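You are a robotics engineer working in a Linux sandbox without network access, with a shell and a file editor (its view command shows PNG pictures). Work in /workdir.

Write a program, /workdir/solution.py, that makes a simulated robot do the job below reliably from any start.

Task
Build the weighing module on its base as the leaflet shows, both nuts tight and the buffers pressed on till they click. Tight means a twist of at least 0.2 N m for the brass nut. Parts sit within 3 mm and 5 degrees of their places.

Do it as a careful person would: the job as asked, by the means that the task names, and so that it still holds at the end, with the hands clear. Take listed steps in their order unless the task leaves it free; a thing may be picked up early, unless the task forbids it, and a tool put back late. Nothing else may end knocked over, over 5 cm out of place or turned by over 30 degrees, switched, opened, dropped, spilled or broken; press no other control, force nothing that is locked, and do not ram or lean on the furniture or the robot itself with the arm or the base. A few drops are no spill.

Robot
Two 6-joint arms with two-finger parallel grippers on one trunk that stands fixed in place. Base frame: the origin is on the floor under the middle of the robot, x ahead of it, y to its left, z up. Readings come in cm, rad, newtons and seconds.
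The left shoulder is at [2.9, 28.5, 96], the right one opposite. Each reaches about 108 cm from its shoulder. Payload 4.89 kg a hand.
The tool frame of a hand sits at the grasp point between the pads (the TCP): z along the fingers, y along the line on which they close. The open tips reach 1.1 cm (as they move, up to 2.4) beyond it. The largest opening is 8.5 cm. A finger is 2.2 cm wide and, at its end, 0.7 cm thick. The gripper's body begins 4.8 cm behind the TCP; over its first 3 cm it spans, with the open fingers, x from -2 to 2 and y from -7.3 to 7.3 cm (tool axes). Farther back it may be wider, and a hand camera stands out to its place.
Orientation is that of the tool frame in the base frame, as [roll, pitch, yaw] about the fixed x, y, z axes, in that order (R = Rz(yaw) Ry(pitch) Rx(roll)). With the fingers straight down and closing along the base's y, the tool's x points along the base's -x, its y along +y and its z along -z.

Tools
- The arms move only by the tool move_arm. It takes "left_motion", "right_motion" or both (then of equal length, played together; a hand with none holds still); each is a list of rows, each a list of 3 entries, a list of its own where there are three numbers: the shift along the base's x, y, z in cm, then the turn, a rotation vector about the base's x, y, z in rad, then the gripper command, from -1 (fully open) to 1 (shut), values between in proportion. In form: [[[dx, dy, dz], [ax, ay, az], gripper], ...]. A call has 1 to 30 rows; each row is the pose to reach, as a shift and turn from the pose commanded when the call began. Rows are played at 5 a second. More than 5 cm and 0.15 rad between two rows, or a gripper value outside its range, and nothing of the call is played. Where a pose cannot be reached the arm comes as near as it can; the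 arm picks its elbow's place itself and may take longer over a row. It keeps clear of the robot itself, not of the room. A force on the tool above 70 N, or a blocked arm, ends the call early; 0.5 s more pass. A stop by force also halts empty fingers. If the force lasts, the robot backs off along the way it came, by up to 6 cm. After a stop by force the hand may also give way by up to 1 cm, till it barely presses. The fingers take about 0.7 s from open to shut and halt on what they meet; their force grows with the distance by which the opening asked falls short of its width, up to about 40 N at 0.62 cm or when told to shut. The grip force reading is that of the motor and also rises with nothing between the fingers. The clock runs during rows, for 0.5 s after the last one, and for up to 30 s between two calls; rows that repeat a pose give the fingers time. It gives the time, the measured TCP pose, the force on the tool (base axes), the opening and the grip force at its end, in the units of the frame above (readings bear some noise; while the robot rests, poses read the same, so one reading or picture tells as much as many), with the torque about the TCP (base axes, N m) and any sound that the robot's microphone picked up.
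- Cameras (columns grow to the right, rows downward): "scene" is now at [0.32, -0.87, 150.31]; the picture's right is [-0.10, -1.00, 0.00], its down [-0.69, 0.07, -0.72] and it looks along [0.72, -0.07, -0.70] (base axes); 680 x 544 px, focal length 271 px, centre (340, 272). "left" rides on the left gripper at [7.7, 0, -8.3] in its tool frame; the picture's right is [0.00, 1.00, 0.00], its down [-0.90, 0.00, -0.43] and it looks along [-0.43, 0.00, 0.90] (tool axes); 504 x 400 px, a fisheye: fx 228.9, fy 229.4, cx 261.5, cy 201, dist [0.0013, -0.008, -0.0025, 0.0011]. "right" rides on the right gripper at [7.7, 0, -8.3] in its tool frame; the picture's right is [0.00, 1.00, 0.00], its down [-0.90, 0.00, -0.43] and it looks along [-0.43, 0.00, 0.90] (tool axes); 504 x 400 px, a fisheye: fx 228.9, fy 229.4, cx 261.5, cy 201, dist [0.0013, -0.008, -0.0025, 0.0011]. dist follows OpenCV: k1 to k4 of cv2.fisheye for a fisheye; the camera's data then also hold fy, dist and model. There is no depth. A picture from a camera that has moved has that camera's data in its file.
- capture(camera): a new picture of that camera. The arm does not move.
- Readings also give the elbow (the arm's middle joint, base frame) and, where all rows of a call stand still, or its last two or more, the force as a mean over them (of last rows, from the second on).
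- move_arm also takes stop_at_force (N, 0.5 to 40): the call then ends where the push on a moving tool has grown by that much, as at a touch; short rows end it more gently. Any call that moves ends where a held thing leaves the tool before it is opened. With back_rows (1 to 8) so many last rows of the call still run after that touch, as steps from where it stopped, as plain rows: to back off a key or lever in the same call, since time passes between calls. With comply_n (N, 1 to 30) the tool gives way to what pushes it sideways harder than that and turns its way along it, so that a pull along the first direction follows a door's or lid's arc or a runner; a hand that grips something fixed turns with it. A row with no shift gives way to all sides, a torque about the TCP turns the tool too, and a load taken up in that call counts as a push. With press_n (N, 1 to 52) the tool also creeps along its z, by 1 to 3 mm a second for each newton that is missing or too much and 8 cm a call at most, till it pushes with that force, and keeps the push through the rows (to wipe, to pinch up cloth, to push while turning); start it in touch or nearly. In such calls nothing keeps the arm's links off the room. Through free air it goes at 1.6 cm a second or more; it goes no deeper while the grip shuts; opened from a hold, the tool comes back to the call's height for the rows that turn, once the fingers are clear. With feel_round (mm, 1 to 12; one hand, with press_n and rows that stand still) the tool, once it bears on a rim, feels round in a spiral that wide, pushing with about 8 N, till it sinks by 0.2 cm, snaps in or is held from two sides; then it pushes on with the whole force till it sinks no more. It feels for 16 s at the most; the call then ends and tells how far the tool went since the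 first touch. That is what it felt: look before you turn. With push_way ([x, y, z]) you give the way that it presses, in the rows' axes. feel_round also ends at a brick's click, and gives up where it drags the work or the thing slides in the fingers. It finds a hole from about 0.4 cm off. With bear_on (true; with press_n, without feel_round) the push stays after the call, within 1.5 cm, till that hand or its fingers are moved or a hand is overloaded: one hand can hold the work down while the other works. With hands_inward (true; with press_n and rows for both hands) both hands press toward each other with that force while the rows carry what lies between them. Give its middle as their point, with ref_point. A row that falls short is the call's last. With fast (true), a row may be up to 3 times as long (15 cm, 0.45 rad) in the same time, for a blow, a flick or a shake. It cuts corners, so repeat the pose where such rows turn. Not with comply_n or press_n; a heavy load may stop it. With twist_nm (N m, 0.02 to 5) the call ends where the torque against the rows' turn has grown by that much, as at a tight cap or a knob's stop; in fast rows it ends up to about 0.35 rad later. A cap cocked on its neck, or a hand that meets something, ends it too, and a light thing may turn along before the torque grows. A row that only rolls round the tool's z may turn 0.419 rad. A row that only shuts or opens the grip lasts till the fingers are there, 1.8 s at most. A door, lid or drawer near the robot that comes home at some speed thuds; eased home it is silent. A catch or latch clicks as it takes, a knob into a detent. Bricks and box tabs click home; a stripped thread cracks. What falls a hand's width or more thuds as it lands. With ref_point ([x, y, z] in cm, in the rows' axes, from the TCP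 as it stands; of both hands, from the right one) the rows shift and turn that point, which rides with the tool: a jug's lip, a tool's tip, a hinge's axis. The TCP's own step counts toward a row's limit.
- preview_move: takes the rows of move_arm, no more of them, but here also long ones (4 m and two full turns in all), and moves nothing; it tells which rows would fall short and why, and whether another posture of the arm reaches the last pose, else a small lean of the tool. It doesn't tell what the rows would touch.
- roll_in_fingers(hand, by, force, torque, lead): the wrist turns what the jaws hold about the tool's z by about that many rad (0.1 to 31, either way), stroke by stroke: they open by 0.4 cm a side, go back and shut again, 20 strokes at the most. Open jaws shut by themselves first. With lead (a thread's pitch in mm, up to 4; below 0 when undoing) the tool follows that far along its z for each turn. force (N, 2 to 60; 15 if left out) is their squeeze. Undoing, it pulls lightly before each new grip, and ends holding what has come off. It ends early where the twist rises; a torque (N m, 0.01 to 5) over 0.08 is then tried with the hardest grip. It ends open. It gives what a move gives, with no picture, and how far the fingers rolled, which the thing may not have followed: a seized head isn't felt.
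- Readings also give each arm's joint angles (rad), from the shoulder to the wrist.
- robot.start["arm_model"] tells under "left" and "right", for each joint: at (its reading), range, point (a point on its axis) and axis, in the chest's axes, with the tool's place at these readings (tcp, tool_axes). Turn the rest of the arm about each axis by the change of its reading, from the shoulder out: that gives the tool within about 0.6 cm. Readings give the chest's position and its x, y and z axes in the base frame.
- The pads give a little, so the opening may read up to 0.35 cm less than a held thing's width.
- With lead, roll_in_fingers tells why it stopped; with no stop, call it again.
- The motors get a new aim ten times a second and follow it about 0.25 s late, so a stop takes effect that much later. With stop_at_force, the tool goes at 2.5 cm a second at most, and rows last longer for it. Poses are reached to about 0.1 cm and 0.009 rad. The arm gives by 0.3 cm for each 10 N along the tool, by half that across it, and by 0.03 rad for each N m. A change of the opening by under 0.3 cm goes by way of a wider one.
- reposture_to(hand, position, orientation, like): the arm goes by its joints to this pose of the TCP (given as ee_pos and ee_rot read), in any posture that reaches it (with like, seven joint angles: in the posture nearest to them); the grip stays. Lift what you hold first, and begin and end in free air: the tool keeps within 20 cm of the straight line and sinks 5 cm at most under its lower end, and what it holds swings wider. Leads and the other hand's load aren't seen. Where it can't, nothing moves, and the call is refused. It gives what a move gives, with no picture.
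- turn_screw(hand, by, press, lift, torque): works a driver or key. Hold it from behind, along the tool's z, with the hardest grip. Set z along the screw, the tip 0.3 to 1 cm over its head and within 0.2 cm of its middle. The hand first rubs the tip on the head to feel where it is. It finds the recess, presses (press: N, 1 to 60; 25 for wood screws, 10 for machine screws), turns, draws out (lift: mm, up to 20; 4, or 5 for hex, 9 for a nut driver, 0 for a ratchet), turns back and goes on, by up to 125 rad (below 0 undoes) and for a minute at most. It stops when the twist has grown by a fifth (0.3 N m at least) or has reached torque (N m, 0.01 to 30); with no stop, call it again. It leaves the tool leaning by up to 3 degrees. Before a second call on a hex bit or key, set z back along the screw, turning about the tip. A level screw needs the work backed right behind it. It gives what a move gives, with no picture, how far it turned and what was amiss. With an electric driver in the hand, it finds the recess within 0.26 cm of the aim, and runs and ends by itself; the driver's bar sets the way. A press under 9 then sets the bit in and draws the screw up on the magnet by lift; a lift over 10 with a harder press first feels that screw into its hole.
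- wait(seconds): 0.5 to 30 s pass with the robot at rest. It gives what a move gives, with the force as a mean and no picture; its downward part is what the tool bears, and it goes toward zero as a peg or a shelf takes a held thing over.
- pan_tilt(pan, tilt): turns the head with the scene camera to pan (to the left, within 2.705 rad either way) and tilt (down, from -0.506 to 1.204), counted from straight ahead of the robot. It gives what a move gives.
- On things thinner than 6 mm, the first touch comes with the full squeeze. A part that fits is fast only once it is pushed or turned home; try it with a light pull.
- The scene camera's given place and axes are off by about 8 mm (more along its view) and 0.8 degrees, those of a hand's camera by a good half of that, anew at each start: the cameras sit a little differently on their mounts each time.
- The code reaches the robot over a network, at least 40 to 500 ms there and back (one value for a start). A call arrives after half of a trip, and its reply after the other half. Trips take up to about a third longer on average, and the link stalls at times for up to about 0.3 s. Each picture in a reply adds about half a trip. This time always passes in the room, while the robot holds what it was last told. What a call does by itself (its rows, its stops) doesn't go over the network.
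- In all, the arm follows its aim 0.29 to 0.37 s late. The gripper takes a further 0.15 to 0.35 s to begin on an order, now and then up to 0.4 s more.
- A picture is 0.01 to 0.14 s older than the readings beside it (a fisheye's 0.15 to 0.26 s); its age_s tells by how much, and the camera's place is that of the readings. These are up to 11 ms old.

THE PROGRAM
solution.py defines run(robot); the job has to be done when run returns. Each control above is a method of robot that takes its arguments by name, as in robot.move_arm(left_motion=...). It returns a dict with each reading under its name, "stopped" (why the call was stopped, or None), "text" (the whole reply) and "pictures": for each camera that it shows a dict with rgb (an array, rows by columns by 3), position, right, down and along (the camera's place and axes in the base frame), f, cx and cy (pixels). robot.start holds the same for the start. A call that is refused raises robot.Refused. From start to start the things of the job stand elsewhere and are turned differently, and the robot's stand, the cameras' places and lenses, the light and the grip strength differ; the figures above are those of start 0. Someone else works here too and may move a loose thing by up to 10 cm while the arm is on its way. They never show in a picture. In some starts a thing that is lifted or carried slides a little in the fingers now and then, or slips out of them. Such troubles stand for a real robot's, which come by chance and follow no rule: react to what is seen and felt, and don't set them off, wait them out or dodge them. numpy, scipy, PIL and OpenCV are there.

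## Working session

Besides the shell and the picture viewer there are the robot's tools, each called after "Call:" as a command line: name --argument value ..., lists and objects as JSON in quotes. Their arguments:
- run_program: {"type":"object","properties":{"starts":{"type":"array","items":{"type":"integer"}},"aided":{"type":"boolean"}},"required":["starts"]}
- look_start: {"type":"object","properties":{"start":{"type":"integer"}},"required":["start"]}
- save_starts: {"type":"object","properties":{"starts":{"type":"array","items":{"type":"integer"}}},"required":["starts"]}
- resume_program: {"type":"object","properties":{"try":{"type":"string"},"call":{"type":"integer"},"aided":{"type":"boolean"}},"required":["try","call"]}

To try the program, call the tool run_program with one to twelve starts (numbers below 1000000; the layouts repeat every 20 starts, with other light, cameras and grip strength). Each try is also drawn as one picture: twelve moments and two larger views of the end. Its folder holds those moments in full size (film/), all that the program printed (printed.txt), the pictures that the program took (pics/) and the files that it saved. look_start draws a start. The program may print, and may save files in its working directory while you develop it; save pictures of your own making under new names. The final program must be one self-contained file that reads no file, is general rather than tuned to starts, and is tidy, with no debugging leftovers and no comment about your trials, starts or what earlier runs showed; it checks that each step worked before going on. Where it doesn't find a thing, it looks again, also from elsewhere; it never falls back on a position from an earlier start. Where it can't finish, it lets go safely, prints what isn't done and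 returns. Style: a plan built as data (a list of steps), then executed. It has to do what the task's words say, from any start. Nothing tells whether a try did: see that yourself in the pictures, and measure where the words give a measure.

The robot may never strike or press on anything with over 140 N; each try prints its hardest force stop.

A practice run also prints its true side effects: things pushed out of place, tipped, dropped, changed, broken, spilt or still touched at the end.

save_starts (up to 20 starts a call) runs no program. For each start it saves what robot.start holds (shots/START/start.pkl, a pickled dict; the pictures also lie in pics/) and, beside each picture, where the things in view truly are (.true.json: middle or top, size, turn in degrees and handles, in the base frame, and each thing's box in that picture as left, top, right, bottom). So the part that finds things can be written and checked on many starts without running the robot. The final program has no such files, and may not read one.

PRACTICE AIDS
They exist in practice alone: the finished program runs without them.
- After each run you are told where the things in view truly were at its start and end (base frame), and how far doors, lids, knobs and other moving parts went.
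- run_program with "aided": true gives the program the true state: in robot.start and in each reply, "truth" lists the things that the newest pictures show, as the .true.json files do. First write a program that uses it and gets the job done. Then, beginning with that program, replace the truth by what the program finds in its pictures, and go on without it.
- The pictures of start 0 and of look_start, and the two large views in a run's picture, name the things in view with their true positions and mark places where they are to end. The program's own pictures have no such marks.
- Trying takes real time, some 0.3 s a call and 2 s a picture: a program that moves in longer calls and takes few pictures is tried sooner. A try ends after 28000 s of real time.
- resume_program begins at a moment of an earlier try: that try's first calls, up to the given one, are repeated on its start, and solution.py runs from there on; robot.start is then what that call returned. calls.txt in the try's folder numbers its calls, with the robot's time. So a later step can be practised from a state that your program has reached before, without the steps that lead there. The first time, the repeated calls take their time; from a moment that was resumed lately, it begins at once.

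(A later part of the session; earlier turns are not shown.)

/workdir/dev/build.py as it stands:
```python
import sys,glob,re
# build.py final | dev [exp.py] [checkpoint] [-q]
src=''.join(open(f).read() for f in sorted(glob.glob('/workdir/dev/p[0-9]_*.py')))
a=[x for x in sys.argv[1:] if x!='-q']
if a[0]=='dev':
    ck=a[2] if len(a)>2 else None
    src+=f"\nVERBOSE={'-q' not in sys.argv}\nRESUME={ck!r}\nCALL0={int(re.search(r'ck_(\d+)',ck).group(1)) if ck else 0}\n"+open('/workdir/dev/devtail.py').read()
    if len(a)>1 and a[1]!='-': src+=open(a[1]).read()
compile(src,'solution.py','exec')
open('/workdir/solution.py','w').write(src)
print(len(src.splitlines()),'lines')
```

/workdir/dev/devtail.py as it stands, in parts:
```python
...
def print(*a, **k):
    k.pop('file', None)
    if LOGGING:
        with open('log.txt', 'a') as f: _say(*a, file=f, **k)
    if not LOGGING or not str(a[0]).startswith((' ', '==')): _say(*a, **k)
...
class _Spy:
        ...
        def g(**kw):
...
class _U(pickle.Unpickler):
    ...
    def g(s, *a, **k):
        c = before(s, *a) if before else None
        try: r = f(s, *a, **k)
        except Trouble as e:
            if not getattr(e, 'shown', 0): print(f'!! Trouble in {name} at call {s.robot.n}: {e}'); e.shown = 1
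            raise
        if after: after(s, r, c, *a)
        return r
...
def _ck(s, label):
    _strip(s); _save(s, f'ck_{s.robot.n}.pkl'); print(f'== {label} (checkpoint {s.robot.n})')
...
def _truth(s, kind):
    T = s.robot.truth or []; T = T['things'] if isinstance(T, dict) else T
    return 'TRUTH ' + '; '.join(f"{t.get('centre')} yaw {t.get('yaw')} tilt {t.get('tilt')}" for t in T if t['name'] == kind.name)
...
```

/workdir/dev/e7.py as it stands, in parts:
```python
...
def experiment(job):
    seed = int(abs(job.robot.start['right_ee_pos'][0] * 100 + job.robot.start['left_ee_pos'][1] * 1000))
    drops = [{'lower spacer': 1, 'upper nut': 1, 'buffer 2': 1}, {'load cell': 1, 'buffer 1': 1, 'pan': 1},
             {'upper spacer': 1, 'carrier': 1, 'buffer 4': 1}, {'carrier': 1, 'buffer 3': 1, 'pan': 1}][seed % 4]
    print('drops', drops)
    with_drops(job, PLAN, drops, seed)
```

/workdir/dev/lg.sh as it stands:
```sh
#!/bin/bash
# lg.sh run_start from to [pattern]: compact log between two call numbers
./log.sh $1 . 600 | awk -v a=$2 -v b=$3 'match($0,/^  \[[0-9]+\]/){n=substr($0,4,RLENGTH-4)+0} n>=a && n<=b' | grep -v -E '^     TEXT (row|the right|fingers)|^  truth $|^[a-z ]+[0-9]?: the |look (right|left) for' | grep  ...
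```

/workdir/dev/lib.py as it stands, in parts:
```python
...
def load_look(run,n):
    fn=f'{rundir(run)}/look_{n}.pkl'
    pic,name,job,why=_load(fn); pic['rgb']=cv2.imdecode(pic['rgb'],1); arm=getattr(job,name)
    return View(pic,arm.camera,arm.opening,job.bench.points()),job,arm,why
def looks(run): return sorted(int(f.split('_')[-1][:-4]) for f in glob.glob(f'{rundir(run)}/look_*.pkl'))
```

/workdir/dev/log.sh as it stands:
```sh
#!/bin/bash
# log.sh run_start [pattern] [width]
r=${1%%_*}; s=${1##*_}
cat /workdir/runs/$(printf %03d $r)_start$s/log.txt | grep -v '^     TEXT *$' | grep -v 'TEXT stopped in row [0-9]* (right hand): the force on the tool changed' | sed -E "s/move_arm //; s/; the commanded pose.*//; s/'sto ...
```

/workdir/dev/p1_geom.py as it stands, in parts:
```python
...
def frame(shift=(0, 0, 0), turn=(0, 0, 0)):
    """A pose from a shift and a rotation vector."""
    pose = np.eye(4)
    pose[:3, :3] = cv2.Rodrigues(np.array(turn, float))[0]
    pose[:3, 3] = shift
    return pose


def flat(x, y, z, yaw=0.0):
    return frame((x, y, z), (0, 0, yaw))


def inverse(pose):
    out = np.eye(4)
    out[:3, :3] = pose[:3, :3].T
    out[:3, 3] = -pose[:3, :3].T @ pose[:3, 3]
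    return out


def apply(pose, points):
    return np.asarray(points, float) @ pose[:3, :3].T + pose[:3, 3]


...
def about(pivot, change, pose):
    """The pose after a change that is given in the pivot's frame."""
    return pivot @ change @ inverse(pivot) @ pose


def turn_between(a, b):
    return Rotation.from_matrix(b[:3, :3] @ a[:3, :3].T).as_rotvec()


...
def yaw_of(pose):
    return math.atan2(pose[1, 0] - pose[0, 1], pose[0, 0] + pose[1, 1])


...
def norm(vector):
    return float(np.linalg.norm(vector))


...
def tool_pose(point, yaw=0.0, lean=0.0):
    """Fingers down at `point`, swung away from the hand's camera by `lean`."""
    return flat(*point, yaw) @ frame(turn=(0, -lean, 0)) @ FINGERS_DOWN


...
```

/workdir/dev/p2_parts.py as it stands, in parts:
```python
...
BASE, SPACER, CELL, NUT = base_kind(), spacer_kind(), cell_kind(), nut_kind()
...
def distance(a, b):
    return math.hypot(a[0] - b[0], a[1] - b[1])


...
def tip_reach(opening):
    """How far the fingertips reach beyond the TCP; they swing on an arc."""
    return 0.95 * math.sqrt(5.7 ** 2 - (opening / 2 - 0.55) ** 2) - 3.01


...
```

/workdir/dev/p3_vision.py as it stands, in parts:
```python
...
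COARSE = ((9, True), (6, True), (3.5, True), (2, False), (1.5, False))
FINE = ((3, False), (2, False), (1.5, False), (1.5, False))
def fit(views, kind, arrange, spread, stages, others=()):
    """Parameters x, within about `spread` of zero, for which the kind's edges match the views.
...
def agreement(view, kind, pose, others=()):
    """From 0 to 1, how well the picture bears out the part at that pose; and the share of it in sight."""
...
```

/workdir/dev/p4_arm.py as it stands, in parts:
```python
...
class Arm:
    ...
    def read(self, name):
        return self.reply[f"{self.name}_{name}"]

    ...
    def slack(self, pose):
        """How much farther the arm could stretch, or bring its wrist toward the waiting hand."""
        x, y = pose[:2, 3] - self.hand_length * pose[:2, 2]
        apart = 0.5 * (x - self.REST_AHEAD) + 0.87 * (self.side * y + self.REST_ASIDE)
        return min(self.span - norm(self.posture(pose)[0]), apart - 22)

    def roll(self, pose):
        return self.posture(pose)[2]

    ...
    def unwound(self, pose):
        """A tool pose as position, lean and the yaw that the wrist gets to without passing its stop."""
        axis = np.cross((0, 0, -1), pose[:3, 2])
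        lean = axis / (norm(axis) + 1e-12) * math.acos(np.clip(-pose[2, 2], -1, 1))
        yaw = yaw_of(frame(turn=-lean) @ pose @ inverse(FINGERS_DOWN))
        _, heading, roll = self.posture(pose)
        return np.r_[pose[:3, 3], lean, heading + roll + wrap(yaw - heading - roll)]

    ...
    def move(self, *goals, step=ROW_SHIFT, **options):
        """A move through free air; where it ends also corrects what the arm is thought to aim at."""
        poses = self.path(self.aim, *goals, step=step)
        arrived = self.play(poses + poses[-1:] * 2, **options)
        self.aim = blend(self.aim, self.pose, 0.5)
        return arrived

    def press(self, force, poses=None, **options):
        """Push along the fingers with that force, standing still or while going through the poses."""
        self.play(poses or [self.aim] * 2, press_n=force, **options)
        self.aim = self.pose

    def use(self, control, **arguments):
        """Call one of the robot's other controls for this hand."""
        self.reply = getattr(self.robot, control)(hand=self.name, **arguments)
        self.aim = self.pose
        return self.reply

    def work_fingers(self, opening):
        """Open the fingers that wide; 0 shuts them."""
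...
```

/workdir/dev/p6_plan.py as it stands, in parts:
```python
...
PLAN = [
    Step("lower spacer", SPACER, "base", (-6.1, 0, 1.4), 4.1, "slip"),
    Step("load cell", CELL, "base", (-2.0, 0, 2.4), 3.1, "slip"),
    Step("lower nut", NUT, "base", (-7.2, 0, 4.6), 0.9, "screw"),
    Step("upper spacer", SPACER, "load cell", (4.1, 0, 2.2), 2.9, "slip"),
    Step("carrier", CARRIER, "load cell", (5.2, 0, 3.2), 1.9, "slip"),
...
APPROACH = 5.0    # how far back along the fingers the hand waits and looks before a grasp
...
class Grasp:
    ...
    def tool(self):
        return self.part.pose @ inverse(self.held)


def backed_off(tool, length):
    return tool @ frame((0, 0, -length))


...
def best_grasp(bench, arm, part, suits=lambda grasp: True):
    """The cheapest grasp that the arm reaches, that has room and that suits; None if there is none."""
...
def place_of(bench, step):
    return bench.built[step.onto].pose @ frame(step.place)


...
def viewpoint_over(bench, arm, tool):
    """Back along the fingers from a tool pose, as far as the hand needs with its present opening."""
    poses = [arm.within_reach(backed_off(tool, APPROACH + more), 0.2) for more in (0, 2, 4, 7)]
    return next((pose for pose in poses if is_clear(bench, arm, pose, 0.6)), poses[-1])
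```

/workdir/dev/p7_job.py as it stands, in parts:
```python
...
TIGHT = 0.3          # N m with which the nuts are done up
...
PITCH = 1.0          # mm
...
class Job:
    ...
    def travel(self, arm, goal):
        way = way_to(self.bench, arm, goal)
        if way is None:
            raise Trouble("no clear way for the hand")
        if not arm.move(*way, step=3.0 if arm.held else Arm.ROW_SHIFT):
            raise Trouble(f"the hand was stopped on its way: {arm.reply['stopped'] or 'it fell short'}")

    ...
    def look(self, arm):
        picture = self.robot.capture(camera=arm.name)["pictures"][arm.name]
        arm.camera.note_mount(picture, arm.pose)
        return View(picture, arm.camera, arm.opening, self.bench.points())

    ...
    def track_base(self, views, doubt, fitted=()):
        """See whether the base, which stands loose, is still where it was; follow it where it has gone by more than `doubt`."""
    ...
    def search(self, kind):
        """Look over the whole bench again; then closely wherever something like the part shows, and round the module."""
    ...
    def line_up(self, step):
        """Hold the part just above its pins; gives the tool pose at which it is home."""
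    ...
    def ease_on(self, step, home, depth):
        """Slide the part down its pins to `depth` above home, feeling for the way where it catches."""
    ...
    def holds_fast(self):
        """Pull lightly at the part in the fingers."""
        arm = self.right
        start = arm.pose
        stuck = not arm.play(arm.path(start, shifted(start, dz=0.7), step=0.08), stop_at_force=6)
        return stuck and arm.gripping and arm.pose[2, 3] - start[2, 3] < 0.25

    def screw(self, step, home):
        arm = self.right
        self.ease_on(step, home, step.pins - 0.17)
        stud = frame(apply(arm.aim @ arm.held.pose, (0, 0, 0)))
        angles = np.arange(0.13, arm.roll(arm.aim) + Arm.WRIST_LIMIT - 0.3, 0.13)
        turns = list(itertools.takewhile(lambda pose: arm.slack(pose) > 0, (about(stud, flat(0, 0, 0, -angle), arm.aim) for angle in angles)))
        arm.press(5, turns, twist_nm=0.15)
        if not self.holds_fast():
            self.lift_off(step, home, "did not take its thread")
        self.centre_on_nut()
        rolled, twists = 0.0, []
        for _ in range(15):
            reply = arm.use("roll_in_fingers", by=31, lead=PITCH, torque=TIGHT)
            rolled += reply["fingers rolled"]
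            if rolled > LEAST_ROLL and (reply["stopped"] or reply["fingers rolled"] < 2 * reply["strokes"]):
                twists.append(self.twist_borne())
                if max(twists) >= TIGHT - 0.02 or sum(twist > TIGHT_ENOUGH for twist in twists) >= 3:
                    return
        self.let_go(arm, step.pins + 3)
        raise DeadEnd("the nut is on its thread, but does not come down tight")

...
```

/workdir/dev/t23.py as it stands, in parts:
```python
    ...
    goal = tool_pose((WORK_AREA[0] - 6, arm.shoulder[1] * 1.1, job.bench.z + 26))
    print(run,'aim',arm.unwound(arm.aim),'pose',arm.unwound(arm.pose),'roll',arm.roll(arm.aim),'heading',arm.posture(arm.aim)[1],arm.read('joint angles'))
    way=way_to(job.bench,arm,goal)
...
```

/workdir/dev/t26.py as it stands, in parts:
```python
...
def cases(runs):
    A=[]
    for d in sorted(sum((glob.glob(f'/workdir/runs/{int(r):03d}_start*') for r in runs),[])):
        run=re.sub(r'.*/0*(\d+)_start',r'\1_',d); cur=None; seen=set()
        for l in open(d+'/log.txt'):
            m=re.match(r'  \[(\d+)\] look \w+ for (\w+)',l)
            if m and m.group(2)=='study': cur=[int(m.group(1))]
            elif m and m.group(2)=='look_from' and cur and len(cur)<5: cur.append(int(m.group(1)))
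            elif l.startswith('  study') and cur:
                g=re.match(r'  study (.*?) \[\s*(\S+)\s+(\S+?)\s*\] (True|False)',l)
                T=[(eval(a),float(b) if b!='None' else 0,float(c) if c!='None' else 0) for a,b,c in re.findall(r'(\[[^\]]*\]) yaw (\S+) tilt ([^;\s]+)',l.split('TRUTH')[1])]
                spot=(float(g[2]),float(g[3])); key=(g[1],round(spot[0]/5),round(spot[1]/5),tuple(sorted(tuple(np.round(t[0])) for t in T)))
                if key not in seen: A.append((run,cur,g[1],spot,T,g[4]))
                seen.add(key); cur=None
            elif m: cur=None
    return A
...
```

```bash
cd /workdir/dev && cat p3_vision.py | sed -n 1,362p
```

```text
# ----------------------------------------------------------------------------
# Pictures
# ----------------------------------------------------------------------------


def ramp(value, low, high):
    return np.clip((value - low) / (high - low), 0, 1)


def sample(image, pixels, mode=cv2.INTER_LINEAR):
    pixels = pixels.astype(np.float32)
    if pixels.ndim == 2:
        return sample(image, pixels[:, None], mode)[:, 0]
    return cv2.remap(image, pixels[..., 0], pixels[..., 1], mode, borderMode=cv2.BORDER_REPLICATE)


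def picture_pose(picture):
    axes = np.stack([picture["right"], picture["down"], picture["along"]], 1)
    return frame(picture["position"], Rotation.from_matrix(axes).as_rotvec())


class Camera:
    """A hand's camera: its given mount, the correction of that mount, and the bench's hue in it."""

    def __init__(self, picture, tool):
        self.mount, self.count = np.eye(4), 0
        self.correction = np.eye(4)
        self.hue = None
        self.note_mount(picture, tool)

    def note_mount(self, picture, tool):
        """Average the given mount over the pictures, as each reading bears some noise."""
        self.count += 1
        self.mount = blend(self.mount, inverse(tool) @ picture_pose(picture), 1 / self.count)


class View:
    """A fisheye picture, its colours divided by that of the bench."""

    LAST_CLEAR_ROW = 288

    def __init__(self, picture, camera, opening, bench_points):
        self.lens, self.camera, self.fingers = picture, camera, finger_shape(opening)
        self.given = picture_pose(picture)
        self.tool = self.given @ inverse(camera.mount)
        rgb = cv2.GaussianBlur(np.asarray(picture["rgb"], np.float32), (0, 0), 0.6)
        self.image = rgb / self._bench_colour(rgb, bench_points)
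        logs = np.log(cv2.GaussianBlur(self.image, (0, 0), 0.6) + 0.05)
        self.redness, self.blueness = logs[..., 0] - logs[..., 1], logs[..., 2] - logs[..., 1]
        self.lightness = logs.mean(2)
        self.maps = {}

    def _bench_colour(self, rgb, bench_points):
        colours = sample(rgb, self.pixels(bench_points[self.shows(bench_points)].reshape(-1, 3))) + 1
        hues = np.log(colours[:, [0, 2]] / colours[:, 1:2])
        hue = np.median(hues, 0) if self.camera.hue is None else self.camera.hue
        alike = np.ones(len(hues), bool)
        for width in (0.09, 0.06, 0.04):
            near = np.linalg.norm(hues - hue, axis=1) < width
            if near.sum() >= 10:
                alike, hue = near, np.median(hues[near], 0)
        self.camera.hue = hue
        return (np.median(colours[alike, 1]) * np.exp([hue[0], 0, hue[1]])).astype(np.float32)

    @property
    def pose(self):
        return self.given @ self.camera.correction

    def project(self, points):
        """Pixels of points that are given in the camera's frame."""
        x, y, z = points[..., 0], points[..., 1], points[..., 2]
        off_axis = np.hypot(x, y) + 1e-9
        angle = np.arctan2(off_axis, z)
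        k, a2 = self.lens["dist"], angle * angle
        scale = angle * (1 + a2 * (k[0] + a2 * (k[1] + a2 * (k[2] + a2 * k[3])))) / off_axis
        return np.stack([self.lens["cx"] + self.lens["f"] * scale * x, self.lens["cy"] + self.lens["fy"] * scale * y], -1)

    def pixels(self, points):
        return self.project(apply(inverse(self.pose), points))

    def shows(self, points, others=(), grown=-0.02):
        """Which points are in the picture and behind neither the fingers nor the other parts."""
        u, v = self.pixels(points).T
        clear = (v > 5) & (v < self.LAST_CLEAR_ROW) & (np.hypot(u - self.lens["cx"], v - self.lens["cy"]) < 232)
        for shape, pose, grow in [(self.fingers, self.tool, 0.12)] + [(p.kind.shape, p.pose, grown) for p in others]:
            into = inverse(pose)
            clear &= ~shape.hides(apply(into, self.pose[:3, 3]), apply(into, points), grow)
        return clear

    def tint(self, colour):
        """For each pixel, from 0 to 1, how much it is of that colour."""
        if colour not in self.maps:
            red, blue, light = self.redness, self.blueness, self.lightness
            pale = (1 - ramp(np.abs(red - blue), 0.3, 0.55)) * (1 - ramp(red - 0.1, 0.25, 0.5))
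            self.maps[colour] = {
                "bench": lambda: (1 - ramp(np.hypot(red, blue), 0.05, 0.1)) * ramp(light, -0.9, -0.65),
                "blue": lambda: ramp(blue - red, 0.3, 0.7),
                "red": lambda: ramp(red + 0.5 * blue, 0.3, 0.7) * ramp(red - blue, 0.2, 0.4),
                "brass": lambda: ramp(0.3 * red - blue, 0.15, 0.6) * (1 - ramp(red + 0.7 * blue, 0.2, 0.5)),
                "black": lambda: ramp(-light - ramp(cv2.GaussianBlur(blue - red, (0, 0), 0.8), 0.025, 0.17), 0.6, 1.1) * pale,
                "steel": lambda: ramp(red + 0.3 * blue, 0.03, 0.1) * ramp(red - blue, -0.11, -0.05) * pale * ramp(light, -1.15, -0.85),
                "slate": lambda: ramp(blue, 0.04, 0.13) * ramp(-light, 0.1, 0.35) * pale,
            }[colour]().astype(np.float32)
        return self.maps[colour]


# ----------------------------------------------------------------------------
# Fitting a part's edges to pictures
# ----------------------------------------------------------------------------


@dataclass
class Edges:
    """Edge points of a part as one picture would show them."""
    points: np.ndarray
    pixels: np.ndarray
    normals: np.ndarray     # across the edge in the picture; outward on the outline
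    outer: np.ndarray
    share: float            # of the part's edge points, those that nothing else hides


def expected_edges(view, shape, pose, others):
    to_camera = inverse(view.pose) @ pose
    eye = inverse(to_camera)[:3, 3]
    points, tangents = shape.edges(eye)
    front = ~shape.hides(eye, points)
    points, tangents = points[front], tangents[front]
    shown = view.shows(apply(pose, points), others)
    points, tangents = points[shown], tangents[shown]
    side = np.cross(points - eye, tangents)
    side *= 0.04 / (np.linalg.norm(side, axis=1, keepdims=True) + 1e-9)
    this, that = (shape.hides(eye, eye + 3 * (points + way - eye), 0) for way in (side, -side))
    side[this] *= -1
    pixels = view.project(apply(to_camera, points))
    along = view.project(apply(to_camera, points + 0.05 * tangents)) - pixels
    normals = along[:, ::-1] * (-1, 1) / (np.linalg.norm(along, axis=1, keepdims=True) + 1e-9)
    normals[((view.project(apply(to_camera, points + side)) - pixels) * normals).sum(1) < 0] *= -1
    return Edges(points, pixels, normals, this != that, shown.mean() if len(shown) else 0.0)


def find_steps(image, edges, reach, falling):
    """Across each edge point: where the picture changes most within `reach` pixels, and how strongly."""
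    steps = np.arange(-reach - 1, reach + 1.01, 0.5)
    line = edges.pixels[:, None] + steps[None, :, None] * edges.normals[:, None]
    beside = (edges.normals[:, ::-1] * (-1, 1))[:, None]
    profile = sum(sample(image, line + k * beside, cv2.INTER_CUBIC) for k in (-0.8, 0, 0.8)) / 3
    change = profile[:, :-2] - profile[:, 2:]
    if not falling:
        change = np.linalg.norm(change, axis=2) / np.sqrt(profile[:, 1:-1].mean(2) + 0.1)
    before, here, after = change[:, :-2], change[:, 1:-1], change[:, 2:]
    steps = steps[2:-2]
    peaks = np.where((here >= before) & (here >= after), here, 0) * np.exp(-0.5 * (steps / reach) ** 2)
    rows, best = np.arange(len(peaks)), peaks.argmax(1)
    before, here, after = before[rows, best], here[rows, best], after[rows, best]
    offset = steps[best] + 0.25 * (before - after) / np.minimum(before - 2 * here + after, -1e-6)
    return offset, np.where(peaks[rows, best] > 0, here, 0)


def crowded(edges):
    """Inner edge points that run too close beside another edge to be told from it."""
    apart = edges.pixels[None] - edges.pixels[:, None]
    across = np.abs((apart * edges.normals[:, None]).sum(2))
    close = (across > 0.7) & (across < 2.6) & (np.linalg.norm(apart, axis=2) < 4)
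    return (close & (np.abs(edges.normals @ edges.normals.T) > 0.95)).any(1) & ~edges.outer


def match_edges(view, kind, pose, others, reach, by_colour):
    """The part's edge points, where the picture has them, their normals and their weights."""
    look = kind.look(pose)
    edges = expected_edges(view, look.outline if by_colour or kind is BASE else look.edges, pose, others)
    if len(edges.points) < 4:
        return np.zeros((0, 3)), np.zeros((0, 2)), np.zeros((0, 2)), np.zeros(0)
    offset, strength = find_steps(view.tint(kind.colour) if by_colour else view.image, edges, reach, by_colour)
    weight = ramp(strength, 0.05, 0.2) if by_colour else ramp(strength, 0.025, 0.1)
    use = edges.outer if by_colour or kind in (BASE, BUFFER) else ~crowded(edges)
    found = edges.pixels + offset[:, None] * edges.normals
    return edges.points[use], found[use], edges.normals[use], weight[use]


WIDE = ((20, True), (14, True), (10, True))
COARSE = ((9, True), (6, True), (3.5, True), (2, False), (1.5, False))
FINE = ((3, False), (2, False), (1.5, False), (1.5, False))


def fit(views, kind, arrange, spread, stages, others=()):
    """Parameters x, within about `spread` of zero, for which the kind's edges match the views.

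    arrange(x) gives the part's pose; it may also adjust the cameras.
    """
    x, prior = np.zeros(len(spread)), np.diag(1 / np.square(spread))
    for reach, by_colour in stages:
        pose = arrange(x)
        matches = [match_edges(view, kind, pose, others, reach, by_colour) for view in views]
        weight = np.concatenate([match[3] for match in matches])

        def misfit(x):
            pose = arrange(x)
            return np.concatenate([((view.project(apply(inverse(view.pose) @ pose, points)) - found) * normals).sum(1)
                                   for view, (points, found, normals, _) in zip(views, matches)])

        error = misfit(x)
        slope = np.stack([(misfit(x + 1e-5 * unit) - error) / 1e-5 for unit in np.eye(len(x))], 1)
        step = np.zeros(len(x))
        for width in (1.0, 0.5, 0.3, 0.3):
            trust = (weight / (1 + ((error + slope @ step) / (width * reach)) ** 2))[:, None] * slope
            step = -np.linalg.solve(trust.T @ slope + prior, trust.T @ error + prior @ x)
        x = x + step
    return arrange(x)


def agreement(view, kind, pose, others=()):
    """From 0 to 1, how well the picture bears out the part at that pose; and the share of it in sight."""
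    edges = expected_edges(view, kind.look(pose).outline, pose, others)
    if edges.outer.sum() < 8:
        return 0.0, 0.0
    pixels, normals = edges.pixels[edges.outer], edges.normals[edges.outer]
    tint = view.tint(kind.colour)
    colour = np.clip(sample(tint, pixels - 2.2 * normals) - 0.7 * sample(tint, pixels + 2.2 * normals), 0, 1).mean()
    points, found, _, weight = match_edges(view, kind, pose, others, 2.5, False)
    off = np.linalg.norm(found - view.pixels(apply(pose, points)), axis=1)
    edge = (weight * np.exp(-0.5 * (off / 0.9) ** 2)).sum() / max(len(off), 1)
    return math.sqrt(colour * edge), edges.share


def bench_around(view, kind, pose, others):
    """The share of the bench's colour just outside the part's outline."""
    edges = expected_edges(view, kind.shape, pose, others)
    scale = view.lens["f"] / norm(pose[:3, 3] - view.pose[:3, 3])
    around = (edges.pixels + (2 + 0.5 * scale) * edges.normals)[edges.outer]
    return float(sample(view.tint("bench"), around).mean()) if len(around) else 0.0


def fit_standing(views, kind, pose, others=(), stages=COARSE, slide=1.0):
    """The pose of a part that may have slid and turned on what it stands on."""
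    pivot = frame(apply(pose, kind.middle))
    upright_round = kind.period == 0 and abs(pose[2, 2]) > 0.99
    spread = (slide, slide, 1e-6 if upright_round else 0.2 * slide)
    return fit(views, kind, lambda x: about(pivot, flat(x[0], x[1], 0, x[2]), pose), spread, stages, others)


def fit_free(views, kind, pose, others):
    """The pose of a part that may also sit high or askew."""
    pivot, tilt = frame(apply(pose, kind.middle)), 0.03 if kind.radius > 3 else 0.003
    spread = (0.4, 0.4, 0.4, tilt, tilt, 0.1 if kind.period else 1e-6)
    poses = [fit(views, kind, lambda x: about(pivot, frame(x[:3], x[3:]), pose), spread, stages, others) for stages in (FINE, COARSE)]
    return max(poses, key=lambda pose: sum(agreement(view, kind, pose, others)[0] for view in views))


def fit_held(view, held, width):
    """Where the picture has the part in the fingers, which may have slid or swung between the pads."""
    kind, start = held.kind, view.tool @ held.pose
    pads = view.tool @ frame((0, 0, tip_reach(width) - 0.8))

    def best(starts, spread, stages):
        poses = [fit([view], kind, lambda x: about(pads, frame(x[:3], x[3:]), pose), spread, each) for pose in starts for each in stages]
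        return max(((agreement(view, kind, pose)[0], pose) for pose in poses), key=lambda pair: pair[0])

    firm_score, firm = best([start], (0.3, 0.03, 0.03, 0.003, 0.005, 0.01), (FINE, COARSE))
    slides = [frame((x, 0, z), (0, swing, 0)) for x, z, swing in ((0, 0.6, 0), (0.6, 0.3, 0), (-0.6, 0.3, 0), (0, 0.2, 0.2), (0, 0.2, -0.2))]
    loose_spread = (0.5, 0.03, 0.5, 0.003, 0.2, 0.01)
    score, loose = max(best([firm], loose_spread, [FINE]), best([about(pads, slide, start) for slide in slides], loose_spread, [COARSE + FINE[2:]]),
                       key=lambda pair: pair[0])
    ends = np.array([kind.low, kind.high]) if kind.period else np.array([(0, 0, 0), (0, 0, kind.high[2])])
    slid = np.linalg.norm(apply(loose, ends) - apply(firm, ends), axis=1).max() > 0.25 and score > firm_score + 0.02
    return (loose, score) if slid else (firm, firm_score)


# ----------------------------------------------------------------------------
# Finding parts on the bench
# ----------------------------------------------------------------------------

GRID = 0.2


def grid_points(x0, x1, y0, y1, z, step):
    x, y = np.meshgrid(np.arange(x0, x1 + 1e-6, step), np.arange(y0, y1 + 1e-6, step), indexing="ij")
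    return np.stack([x, y, np.full_like(x, z)], -1)


def footprint_kernel(outline, yaw):
    """Positive over what the outline covers from above, negative on a ring round that."""
    half = GRID * math.ceil((norm(outline.bounds()[1][:2]) + 1.0) / GRID)
    points = grid_points(-half, half, -half, half, -1, GRID)
    inside = outline.hides(np.array([0, 0, 1e4]), apply(flat(0, 0, 0, -yaw), points.reshape(-1, 3)), 0).reshape(points.shape[:2])
    around = (cv2.distanceTransform(np.uint8(~inside), cv2.DIST_L2, 3) * GRID < 1.0) & ~inside
    return (inside / inside.sum() - 0.8 * around / around.sum()).astype(np.float32)


def candidates(view, kind, level, region, others):
    """Poses at which the picture, laid onto the bench, has a patch of the kind's colour and form."""
    outline = kind.looks[0].outline
    points = grid_points(*region, level + np.mean(outline.bounds(), 0)[2], GRID)
    shown = view.shows(points.reshape(-1, 3), others).reshape(points.shape[:2])
    tint = sample(view.tint(kind.colour), view.pixels(points)) * shown.astype(np.float32)
    if tint.max() < 0.5:
        return []
    yaws = np.arange(0, math.pi, math.pi / 18) if kind.period else [0.0]
    scores = np.stack([cv2.filter2D(tint, -1, footprint_kernel(outline, yaw), borderType=cv2.BORDER_CONSTANT) for yaw in yaws])
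    best, found = scores.max(0), []
    while best.max() > 0.35 and len(found) < 8:
        i, j = np.unravel_index(best.argmax(), best.shape)
        found.append(flat(*points[i, j, :2], level, yaws[scores[:, i, j].argmax()]))
        best[np.linalg.norm(points[..., :2] - points[i, j, :2], axis=2) < max(kind.radius, 1.6)] = 0
    return found


def marks_match(view, pose, others):
    """How much of the load cell's holes and pins the picture has where this pose puts them."""
    points, found, _, weight = match_edges(view, CELL, pose, others, 2, False)
    marks = np.linalg.norm(points[:, None] - CELL.look(pose).outline.points, axis=2).min(1, initial=9) > 0.35
    marks &= np.abs(points[:, 0]) > 2
    off = np.linalg.norm(found - view.pixels(apply(pose, points)), axis=1)
    return (weight * np.exp(-0.5 * off ** 2))[marks].sum() / max(marks.sum(), 1)


def hole_darkness(view, pose, others):
    """How much darker than the face round them the picture is where this pose puts the load cell's holes."""
    up, darkness = CELL.look(pose).up[2], []
    for x in (-5.2, -3.0) if up else ():
        inside, around = (apply(pose, (x, 0, 1.1 + 1.1 * up) + radius * ring(12)) for radius in (0.17, 0.75))
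        if view.shows(around, others).all():
            darkness.append(np.median(sample(view.lightness, view.pixels(around))) - sample(view.lightness, view.pixels(inside)).mean())
    return float(np.clip(np.mean(darkness), 0, 1)) if darkness else 0.25


def pins_match(view, pose, others):
    """From -0.5 to 0.5: whether the carrier's face that is in sight has pins, or has none, as this pose says."""
    side = np.sign(apply(inverse(pose), view.pose[:3, 3])[2])
    spots = apply(pose, [(x, y, 0.5 + 0.75 * side) for x, y in CORNERS])
    spots = spots[view.shows(spots, others)]
    return side * (0.5 - sample(view.tint("red"), view.pixels(spots)).mean()) if len(spots) else 0.0


def rate(view, kind, pose, others):
    """How sure a sighting is, and the share of the part that is in sight.

    Only its marks tell the load cell's ends apart, and only its pins the carrier's faces.
    """
    score, share = agreement(view, kind, pose, others)
    if kind is CELL:
        score = 0.75 * score + 0.45 * marks_match(view, pose, others) + 0.25 * (hole_darkness(view, pose, others) - 0.25)
    if kind is CARRIER:
        score *= 0.9 + 0.3 * pins_match(view, pose, others)
    return score, share


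def detect(view, kind, level, region, others=()):
    """The parts of a kind that the picture shows standing on the bench, in a region (x0, x1, y0, y1)."""
    parts = []
    for pose in candidates(view, kind, level, region, others):
        for turn in (0, kind.period / 2) if kind in (CELL, PAN) else (0,):
            fitted = fit_standing([view], kind, pose @ flat(0, 0, 0, turn), others)
            score, share = rate(view, kind, fitted, others)
            if score > (0.45 if kind.period else 0.55) and share > 0.6 and bench_around(view, kind, fitted, others) > 0.5:
                parts.append(Part(kind, fitted, score))
    kept = []
    for part in sorted(parts, key=lambda part: -part.score):
        if all(distance(part.centre, other.centre) > 1.1 * kind.high[1] + 0.5 + 2 * (kind is CELL) for other in kept):
            kept.append(part)
    return kept
```

```bash
cd /workdir/dev && cat > e8.py <<'E'
def experiment(job):
    arm, step = job.right, PLAN[2]
    home = job.line_up(step)
    job.ease_on(step, home, step.pins - 0.17)
    stud = frame(apply(arm.aim @ arm.held.pose, (0, 0, 0)))
    angles = np.arange(0.13, arm.roll(arm.aim) + Arm.WRIST_LIMIT - 0.3, 0.13)
    turns = list(itertools.takewhile(lambda pose: arm.slack(pose) > 0, (about(stud, flat(0, 0, 0, -angle), arm.aim) for angle in angles)))
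    arm.press(5, turns, twist_nm=0.15)
    print('holds', job.holds_fast())
    _ck(job, 'on thread')
    nut = apply(arm.pose @ arm.held.pose, (0, 0, 0.35))
    arm.work_fingers(4.0)
    out = np.r_[nut[:2] - arm.shoulder[:2], 0]; out /= norm(out)
    def pose(lean):
        return about(frame(nut + (0, 0, 0.7)), frame(turn=lean * np.cross(out, (0, 0, 1))), backed_off(tool_pose(nut, arm.unwound(arm.pose)[6]), tip_reach(2.65)))
    for lean in (0, 0.005, 0.01, 0.015, 0.02, 0.03):
        p = pose(lean)
        r = job.robot.preview_move(right_motion=[[(p[:3, 3] - arm.aim[:3, 3]).tolist(), turn_between(arm.aim, p).tolist(), arm.grip]])
        print('lean', lean, 'slack %.2f' % arm.slack(p), r['text'][:300].replace('\n', ' '))
    arm.move(pose(0.02), step=0.1, stop_at_force=6)
    print('joints', arm.read('joint angles'))
    for _ in range(2):
        r = arm.use("roll_in_fingers", by=31, lead=PITCH, torque=TIGHT)
        print('joints', arm.read('joint angles'))
    job.look(arm)
E
cp ../runs/021_start52/ck_166.pkl /workdir/ck_166.pkl; python build.py dev e8.py /workdir/ck_166.pkl; sed -n 160,170p ../runs/021_start52/calls.txt | cut -c1-150
```

```text
2171 lines
160 409.3 s move_arm
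161 409.5 s capture
162 411.4 s move_arm
163 415.5 s move_arm
164 415.6 s capture
165 417.6 s move_arm
166 419.7 s move_arm
167 425.0 s move_arm
168 426.6 s move_arm
169 426.7 s capture
170 428.4 s move_arm
```

Call:
resume_program --try "021_start52" --call 166 --aided true

```text
start 52: the program ran to its end; ended at 576 s after 20 calls; force stops 0; side effects: none; picture: runs/022_start52/film.png
truly, at the start (base frame, cm): spacer block middle [75.9, -9.8, 74.5], turned 97.0 degrees; load cell middle [74.3, 18.1, 76.5], turned 142.0 degrees; spacer block middle [84.4, 11.5, 74.5], turned 2.0 degrees; pan carrier middle [98.1, 17.9, 74.9], turned 134.0 degrees; weighing pan middle [82.6, -45.4, 75.0], turned -44.0 degrees; brass nut middle [73.4, -29.4, 74.8], turned -118.0 degrees; brass nut middle [75.0, -20.8, 74.8], turned 103.0 degrees; pan buffer middle [89.7, -24.8, 75.5], turned -120.0 degrees; pan buffer middle [80.6, -18.1, 75.5], turned -31.0 degrees; pan buffer middle [80.2, -30.5, 75.5], turned -137.0 degrees; pan buffer middle [104.8, -26.0, 75.5], turned 56.0 degrees
truly, at the end (base frame, cm): spacer block middle [80.0, -8.6, 74.5], turned 142.0 degrees; load cell middle [90.2, -9.0, 78.9], turned -90.0 degrees; spacer block middle [90.2, -4.8, 75.9], turned 90.0 degrees; pan carrier middle [98.1, 17.9, 74.9], turned 134.0 degrees; weighing pan middle [82.6, -45.4, 75.0], turned -44.0 degrees; brass nut middle [73.4, -29.4, 74.8], turned -118.0 degrees; brass nut middle [90.2, -3.8, 79.4], turned 56.0 degrees; pan buffer middle [89.7, -24.8, 75.5], turned -120.0 degrees; pan buffer middle [80.6, -18.1, 75.5], turned -31.0 degrees; pan buffer middle [80.2, -30.5, 75.5], turned -137.0 degrees; pan buffer middle [104.8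, -26.0, 75.5], turned 56.0 degrees; module base middle [90.2, -11.0, 76.7], turned -90.0 degrees; leaflet middle [118.1, -11.0, 87.3], turned -90.0 degrees
holds True
lean 0 slack -0.37 every row is in reach
lean 0.005 slack -0.23 every row is in reach
lean 0.01 slack -0.10 every row is in reach
lean 0.015 slack 0.04 every row is in reach
lean 0.02 slack 0.17 every row is in reach
lean 0.03 slack 0.44 every row is in reach
joints [0.281, 1.419, 0.0, 0.059, 1.496, 1.569, -2.025]
joints [0.283, 1.442, 0.0, 0.021, 1.48, 1.578, 1.646]
joints [0.286, 1.426, 0.0, 0.054, 1.497, 1.59, 1.129]
calls 186 pictures 3 cpu 1 real 281
```

```bash
cd /workdir/dev && ./lg.sh 22_52 166 200 . 260; grep -h 'TEXT' ../runs/022_start52/log.txt | tail -2 | cut -c1-500
```

```text
  [167] t425 r [89.41,-4.66,84.19] r[-3.135,-0.045,-0.452] F=[0.5,-0.1,-1.4] M=[0.01,-0.05,-0.05] w=2.59  
  [168] t426 r [90.3,-3.74,84.26] r[-3.138,-0.047,-0.325] F=[-0.2,-0.14,-0.61] M=[0.04,-0.01,-0.01] w=2.59  
  truth brass nut [90.5,-3.8,82.3] yaw -95.0 tilt 0
  hold moved [0.052 0.044 0.005] [ 0.  0. -0.] agree 0.91 0.64 centre [90.43 -3.75 82.26]
  [170] t428 r [90.1,-3.72,83.09] r[-3.138,-0.047,-0.325] F=[0.27,-0.14,-0.79] M=[-0.04,0.0,-0.01] w=2.59  
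  truth brass nut [90.3,-3.8,81.1] yaw -95.0 tilt 0
  hold moved [ 0.003  0.006 -0.003] [-0. -0. -0.] agree 0.91 0.64 centre [90.25 -3.72 81.15]
  [172] t430 r [90.13,-3.7,82.75] r[-3.138,-0.051,-0.32] F=[0.31,-0.12,-0.48] M=[-0.01,-0.02,-0.01] w=2.59  
  [173] t432 r {saf: 6} [90.02,-3.73,81.96] r[-3.142,-0.049,-0.32] F=[-2.5,-0.6,-4.9] M=[-0.08,0.04,-0.03] w=2.59 row 10: FORCE
  lower gap 0.61
  [174] t434 r {'press_n': 5,'twist_nm': 0.15} [90.11,-3.64,81.94] r[-3.141,-0.054,-0.841] F=[1.4,2.0,5.1] M=[-0.04,0.1,0.02] w=2.59  
  [175] t437 r {saf: 6} [90.11,-3.64,81.94] r[3.14,-0.054,-0.838] F=[0.4,0.4,-2.8] M=[-0.01,0.05,-0.02] w=2.59 row 9: FORCE
holds True
== on thread (checkpoint 175)
  [176] t438 r [90.11,-3.64,81.93] r[3.14,-0.054,-0.838] F=[-0.05,-0.23,-0.34] M=[-0.04,0.0,0.02] w=4.04  
lean 0 slack -0.37 every row is in reach
lean 0.005 slack -0.23 every row is in reach
lean 0.01 slack -0.10 every row is in reach
lean 0.015 slack 0.04 every row is in reach
lean 0.02 slack 0.17 every row is in reach
lean 0.03 slack 0.44 every row is in reach
  [183] t441 r {saf: 6} [90.19,-3.77,81.94] r[-3.126,-0.005,-0.838] F=[0.0,0.23,0.1] M=[0.01,-0.03,0.01] w=4.04  
joints [0.281,1.419,0.0,0.059,1.496,1.569,-2.025]
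  [184] t=509.9 roll_in_fingers r n=0 {'hand': 'right','by': 31,'lead': 1.0,'torque': 0.3} [90.24,-3.77,81.68] r[3.122,0.005,1.777] F=[-0.24,0.66,-0.5] M=[-0.02,0.0,0.01] w=4.04  {'fingers rolled': 19.356,'strokes': 7}
joints [0.283,1.442,0.0,0.021,1.48,1.578,1.646]
  [185] t=575.5 roll_in_fingers r n=0 {'hand': 'right','by': 31,'lead': 1.0,'torque': 0.3} [90.15,-3.78,81.64] r[3.135,0.025,2.298] F=[0.87,0.35,-0.54] M=[-0.01,0.01,-0.01] w=3.97  {'fingers rolled': 15.184,'strokes': 6}
joints [0.286,1.426,0.0,0.054,1.497,1.59,1.129]
  truth brass nut [90.2,-3.8,79.4] yaw 56.0 tilt 0
calls 186 pictures 3 cpu 1 real 281
     TEXT fingers rolled: 19.356 | strokes: 7
     TEXT fingers rolled: 15.184 | strokes: 6
```

```bash
cd /workdir/dev && cat > t41.py <<'E'
exec(open("lib.py").read())
import re
for d in sorted(glob.glob('/workdir/runs/019_*')+glob.glob('/workdir/runs/021_*')):
    run=d[-11:-8].lstrip('0')+'_'+d[-2:]
    L=open(d+'/log.txt').read(); out=[]
    for name,under in (('lower nut','load cell'),('upper nut','carrier')):
        k=L.find('inspect '+name)
        if k<0: continue
        ns=[int(x) for x in re.findall(r'\[(\d+)\] look',L[:k])][-2:]
        if len(ns)<2:
            ck=int(re.search(r'checkpoint (\d+)',L[k:]).group(1)); ns=[n for n in looks(run) if n<=ck][-2:]
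        V=[load_look(run,n) for n in ns]; views=[v[0] for v in V]; job=V[-1][1]; b=job.bench
        views[0].camera=views[1].camera
        job.track_base(views,0.2)
        part=b.built[under]; others=[p for p in b.module+b.loose if p is not part]
        stud=b.built[name].pose
        res=[]
        for st in (FINE,COARSE):
            p=fit(views,part.kind,lambda x: about(stud,flat(x[0],x[1],0,x[2]),part.pose),(0.03,0.03,0.05),st,others)
            res.append((sum(agreement(v,part.kind,p,others)[0] for v in views)/2,p))
        s,p=max(res,key=lambda r:r[0])
        out.append(f"{under}: model {math.degrees(yaw_of(inverse(b.built['base'].pose)@part.pose)):5.1f} -> "+' '.join(f"{math.degrees(yaw_of(inverse(b.built['base'].pose)@q)):5.1f}(s{s:.2f})" for s,q in res))
    print(run,' | '.join(out))
E
python t41.py
```

```text
19_15 load cell: model  -0.2 ->  -0.2(s0.79)  -0.2(s0.79) | carrier: model   0.0 ->  -0.0(s0.84)  -0.0(s0.84)
19_16 load cell: model  -0.2 ->  -0.2(s0.80)  -0.2(s0.80) | carrier: model  -0.4 ->  -0.7(s0.85)  -0.7(s0.85)
19_17 load cell: model  -0.0 ->   0.1(s0.72)   0.1(s0.72) | carrier: model   0.2 ->   0.2(s0.84)   0.2(s0.84)
19_18 load cell: model  -0.0 ->   0.0(s0.77)   0.0(s0.77) | carrier: model   0.0 ->  -0.0(s0.84)  -0.0(s0.84)
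19_19 load cell: model  -0.1 ->  -0.2(s0.74)  -0.2(s0.74) | carrier: model   0.0 ->  -0.1(s0.84)  -0.1(s0.84)
19_20 load cell: model  -0.3 ->  -0.2(s0.65)  -0.2(s0.65) | carrier: model  -0.7 ->  -0.7(s0.81)  -0.7(s0.81)
19_21 load cell: model  -0.4 ->  -0.5(s0.76)  -0.5(s0.76) | carrier: model  -0.3 ->  -0.2(s0.85)  -0.2(s0.85)
19_22 load cell: model  -0.0 ->  -0.1(s0.74)  -0.1(s0.74) | carrier: model   0.1 ->  -0.1(s0.85)  -0.1(s0.85)
19_23 load cell: model   0.1 ->   0.1(s0.85)   0.1(s0.86) | carrier: model   0.6 ->   0.6(s0.85)   0.6(s0.85)
19_24 load cell: model  -0.0 ->   0.1(s0.79)   0.1(s0.79) | carrier: model  -0.3 ->  -0.2(s0.81)  -0.2(s0.81)
19_26 load cell: model  -0.4 ->  -0.3(s0.74)  -0.3(s0.74) | carrier: model  -0.3 ->  -0.3(s0.81)  -0.4(s0.80)
19_27 load cell: model  -0.2 ->  -0.2(s0.68)  -0.2(s0.68) | carrier: model  -0.3 ->  -0.3(s0.81)  -0.3(s0.81)
21_39 load cell: model   0.1 ->   0.1(s0.72)   0.1(s0.72) | carrier: model   0.1 ->   0.2(s0.83)   0.2(s0.83)
21_40 load cell: model  -0.4 ->  -0.4(s0.75)  -0.4(s0.75) | carrier: model   0.1 ->  -0.1(s0.81)  -0.1(s0.81)
21_41 load cell: model   0.1 ->   0.0(s0.80)   0.0(s0.80) | carrier: model  -0.0 ->   0.1(s0.85)   0.1(s0.86)
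21_42 load cell: model  -0.2 ->  -0.1(s0.84)  -0.1(s0.84) | carrier: model   0.1 ->  -0.0(s0.84)  -0.0(s0.84)
21_43 load cell: model  -0.3 ->  -0.3(s0.77)  -0.3(s0.77) | carrier: model  -0.5 ->  -0.6(s0.85)  -0.6(s0.85)
21_44 load cell: model  -0.2 ->  -0.1(s0.72)  -0.1(s0.72) | carrier: model  -0.4 ->  -0.4(s0.86)  -0.4(s0.86)
21_45 load cell: model  -0.2 ->  -0.3(s0.74)  -0.3(s0.74) | carrier: model  -0.0 ->  -0.3(s0.85)  -0.3(s0.85)
21_46 load cell: model   0.3 ->   0.4(s0.78)   0.3(s0.78) | carrier: model  -0.1 ->  -0.1(s0.82)  -0.1(s0.82)
21_47 load cell: model   0.0 ->   0.0(s0.79)   0.0(s0.79) | carrier: model   0.5 ->   0.5(s0.84)   0.5(s0.84)
21_48 load cell: model   0.2 ->   0.3(s0.79)   0.3(s0.80) | carrier: model   0.1 ->  -0.3(s0.83)  -0.3(s0.83)
21_49 load cell: model   0.3 ->   0.3(s0.74)   0.3(s0.74) | carrier: model   0.5 ->   0.6(s0.79)   0.6(s0.79)
21_52 load cell: model  -0.2 ->  -0.0(s0.46)  -2.8(s0.67)
```

```bash
cd /workdir/dev && cat > e9.py <<'E'
def experiment(job):
    arm, bench = job.right, job.bench
    def tell():
        job.look(arm)
        print(_truth(job, CELL), _truth(job, NUT), [(t['centre'], t['yaw']) for t in job.robot.truth if t['name'] == 'module base'])
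    tell()
    part, nut = bench.built['load cell'], bench.built['lower nut']
    part.pose = place_of(bench, PLAN[1])
    grasp = best_grasp(bench, arm, part, lambda g: distance(g.tool[:3, 3], nut.centre) > 8)
    print(grasp.tool, grasp.opening)
    job.travel(arm, viewpoint_over(bench, arm, grasp.tool))
    arm.work_fingers(grasp.opening)
    arm.move(backed_off(grasp.tool, APPROACH), backed_off(grasp.tool, 3.2), grasp.tool, step=0.4, stop_at_force=8)
    arm.work_fingers(0)
    arm.use_wait = job.robot.wait(seconds=1)
    tell()
    arm.work_fingers(grasp.opening)
    arm.move(backed_off(grasp.tool, APPROACH))
    tell()
E
cp ../runs/021_start52/ck_229.pkl /workdir/ck_229.pkl; rm /workdir/ck_166.pkl; python build.py dev e9.py /workdir/ck_229.pkl
```

```text
2165 lines
```

Call:
resume_program --try "021_start52" --call 229 --aided true

```text
start 52: the program ran to its end; ended at 893 s after 10 calls; force stops 0; side effects: none; picture: runs/023_start52/film.png
truly, at the start (base frame, cm): spacer block middle [75.9, -9.8, 74.5], turned 97.0 degrees; load cell middle [74.3, 18.1, 76.5], turned 142.0 degrees; spacer block middle [84.4, 11.5, 74.5], turned 2.0 degrees; pan carrier middle [98.1, 17.9, 74.9], turned 134.0 degrees; weighing pan middle [82.6, -45.4, 75.0], turned -44.0 degrees; brass nut middle [73.4, -29.4, 74.8], turned -118.0 degrees; brass nut middle [75.0, -20.8, 74.8], turned 103.0 degrees; pan buffer middle [89.7, -24.8, 75.5], turned -120.0 degrees; pan buffer middle [80.6, -18.1, 75.5], turned -31.0 degrees; pan buffer middle [80.2, -30.5, 75.5], turned -137.0 degrees; pan buffer middle [104.8, -26.0, 75.5], turned 56.0 degrees
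truly, at the end (base frame, cm): spacer block middle [80.0, -8.6, 74.5], turned 142.0 degrees; load cell middle [90.0, -9.1, 78.9], turned -90.0 degrees; spacer block middle [90.0, -4.9, 75.9], turned 90.0 degrees; pan carrier middle [98.1, 17.9, 74.9], turned 134.0 degrees; weighing pan middle [82.6, -45.4, 75.0], turned -44.0 degrees; brass nut middle [73.4, -29.4, 74.8], turned -118.0 degrees; brass nut middle [90.0, -3.8, 79.4], turned -116.0 degrees; pan buffer middle [89.7, -24.8, 75.5], turned -120.0 degrees; pan buffer middle [80.6, -18.1, 75.5], turned -31.0 degrees; pan buffer middle [80.2, -30.5, 75.5], turned -137.0 degrees; pan buffer middle [104.8, -26.0, 75.5], turned 56.0 degrees; module base middle [90.1, -11.0, 76.7], turned -89.0 degrees; leaflet middle [118.1, -11.0, 87.3], turned -90.0 degrees
TRUTH [89.8, -9.0, 78.9] yaw -93.0 tilt 0 TRUTH [73.4, -29.4, 74.8] yaw -118.0 tilt 0; [90.0, -3.8, 79.4] yaw -118.0 tilt 0 [([90.1, -11.0, 76.7], -89.0)]
[[ -0.003  -1.      0.     90.114]
 [ -1.      0.003   0.    -13.063]
 [ -0.      0.     -1.     79.04 ]
 [  0.      0.      0.      1.   ]] 4.8
TRUTH [90.0, -9.0, 78.9] yaw -90.0 tilt 0 TRUTH [73.4, -29.4, 74.8] yaw -118.0 tilt 0; [90.0, -3.8, 79.4] yaw -116.0 tilt 0 [([90.1, -11.0, 76.7], -89.0)]
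TRUTH [90.0, -9.1, 78.9] yaw -90.0 tilt 0 TRUTH [73.4, -29.4, 74.8] yaw -118.0 tilt 0; [90.0, -3.8, 79.4] yaw -116.0 tilt 0 [([90.1, -11.0, 76.7], -89.0)]
calls 239 pictures 3 cpu 1 real 34
```

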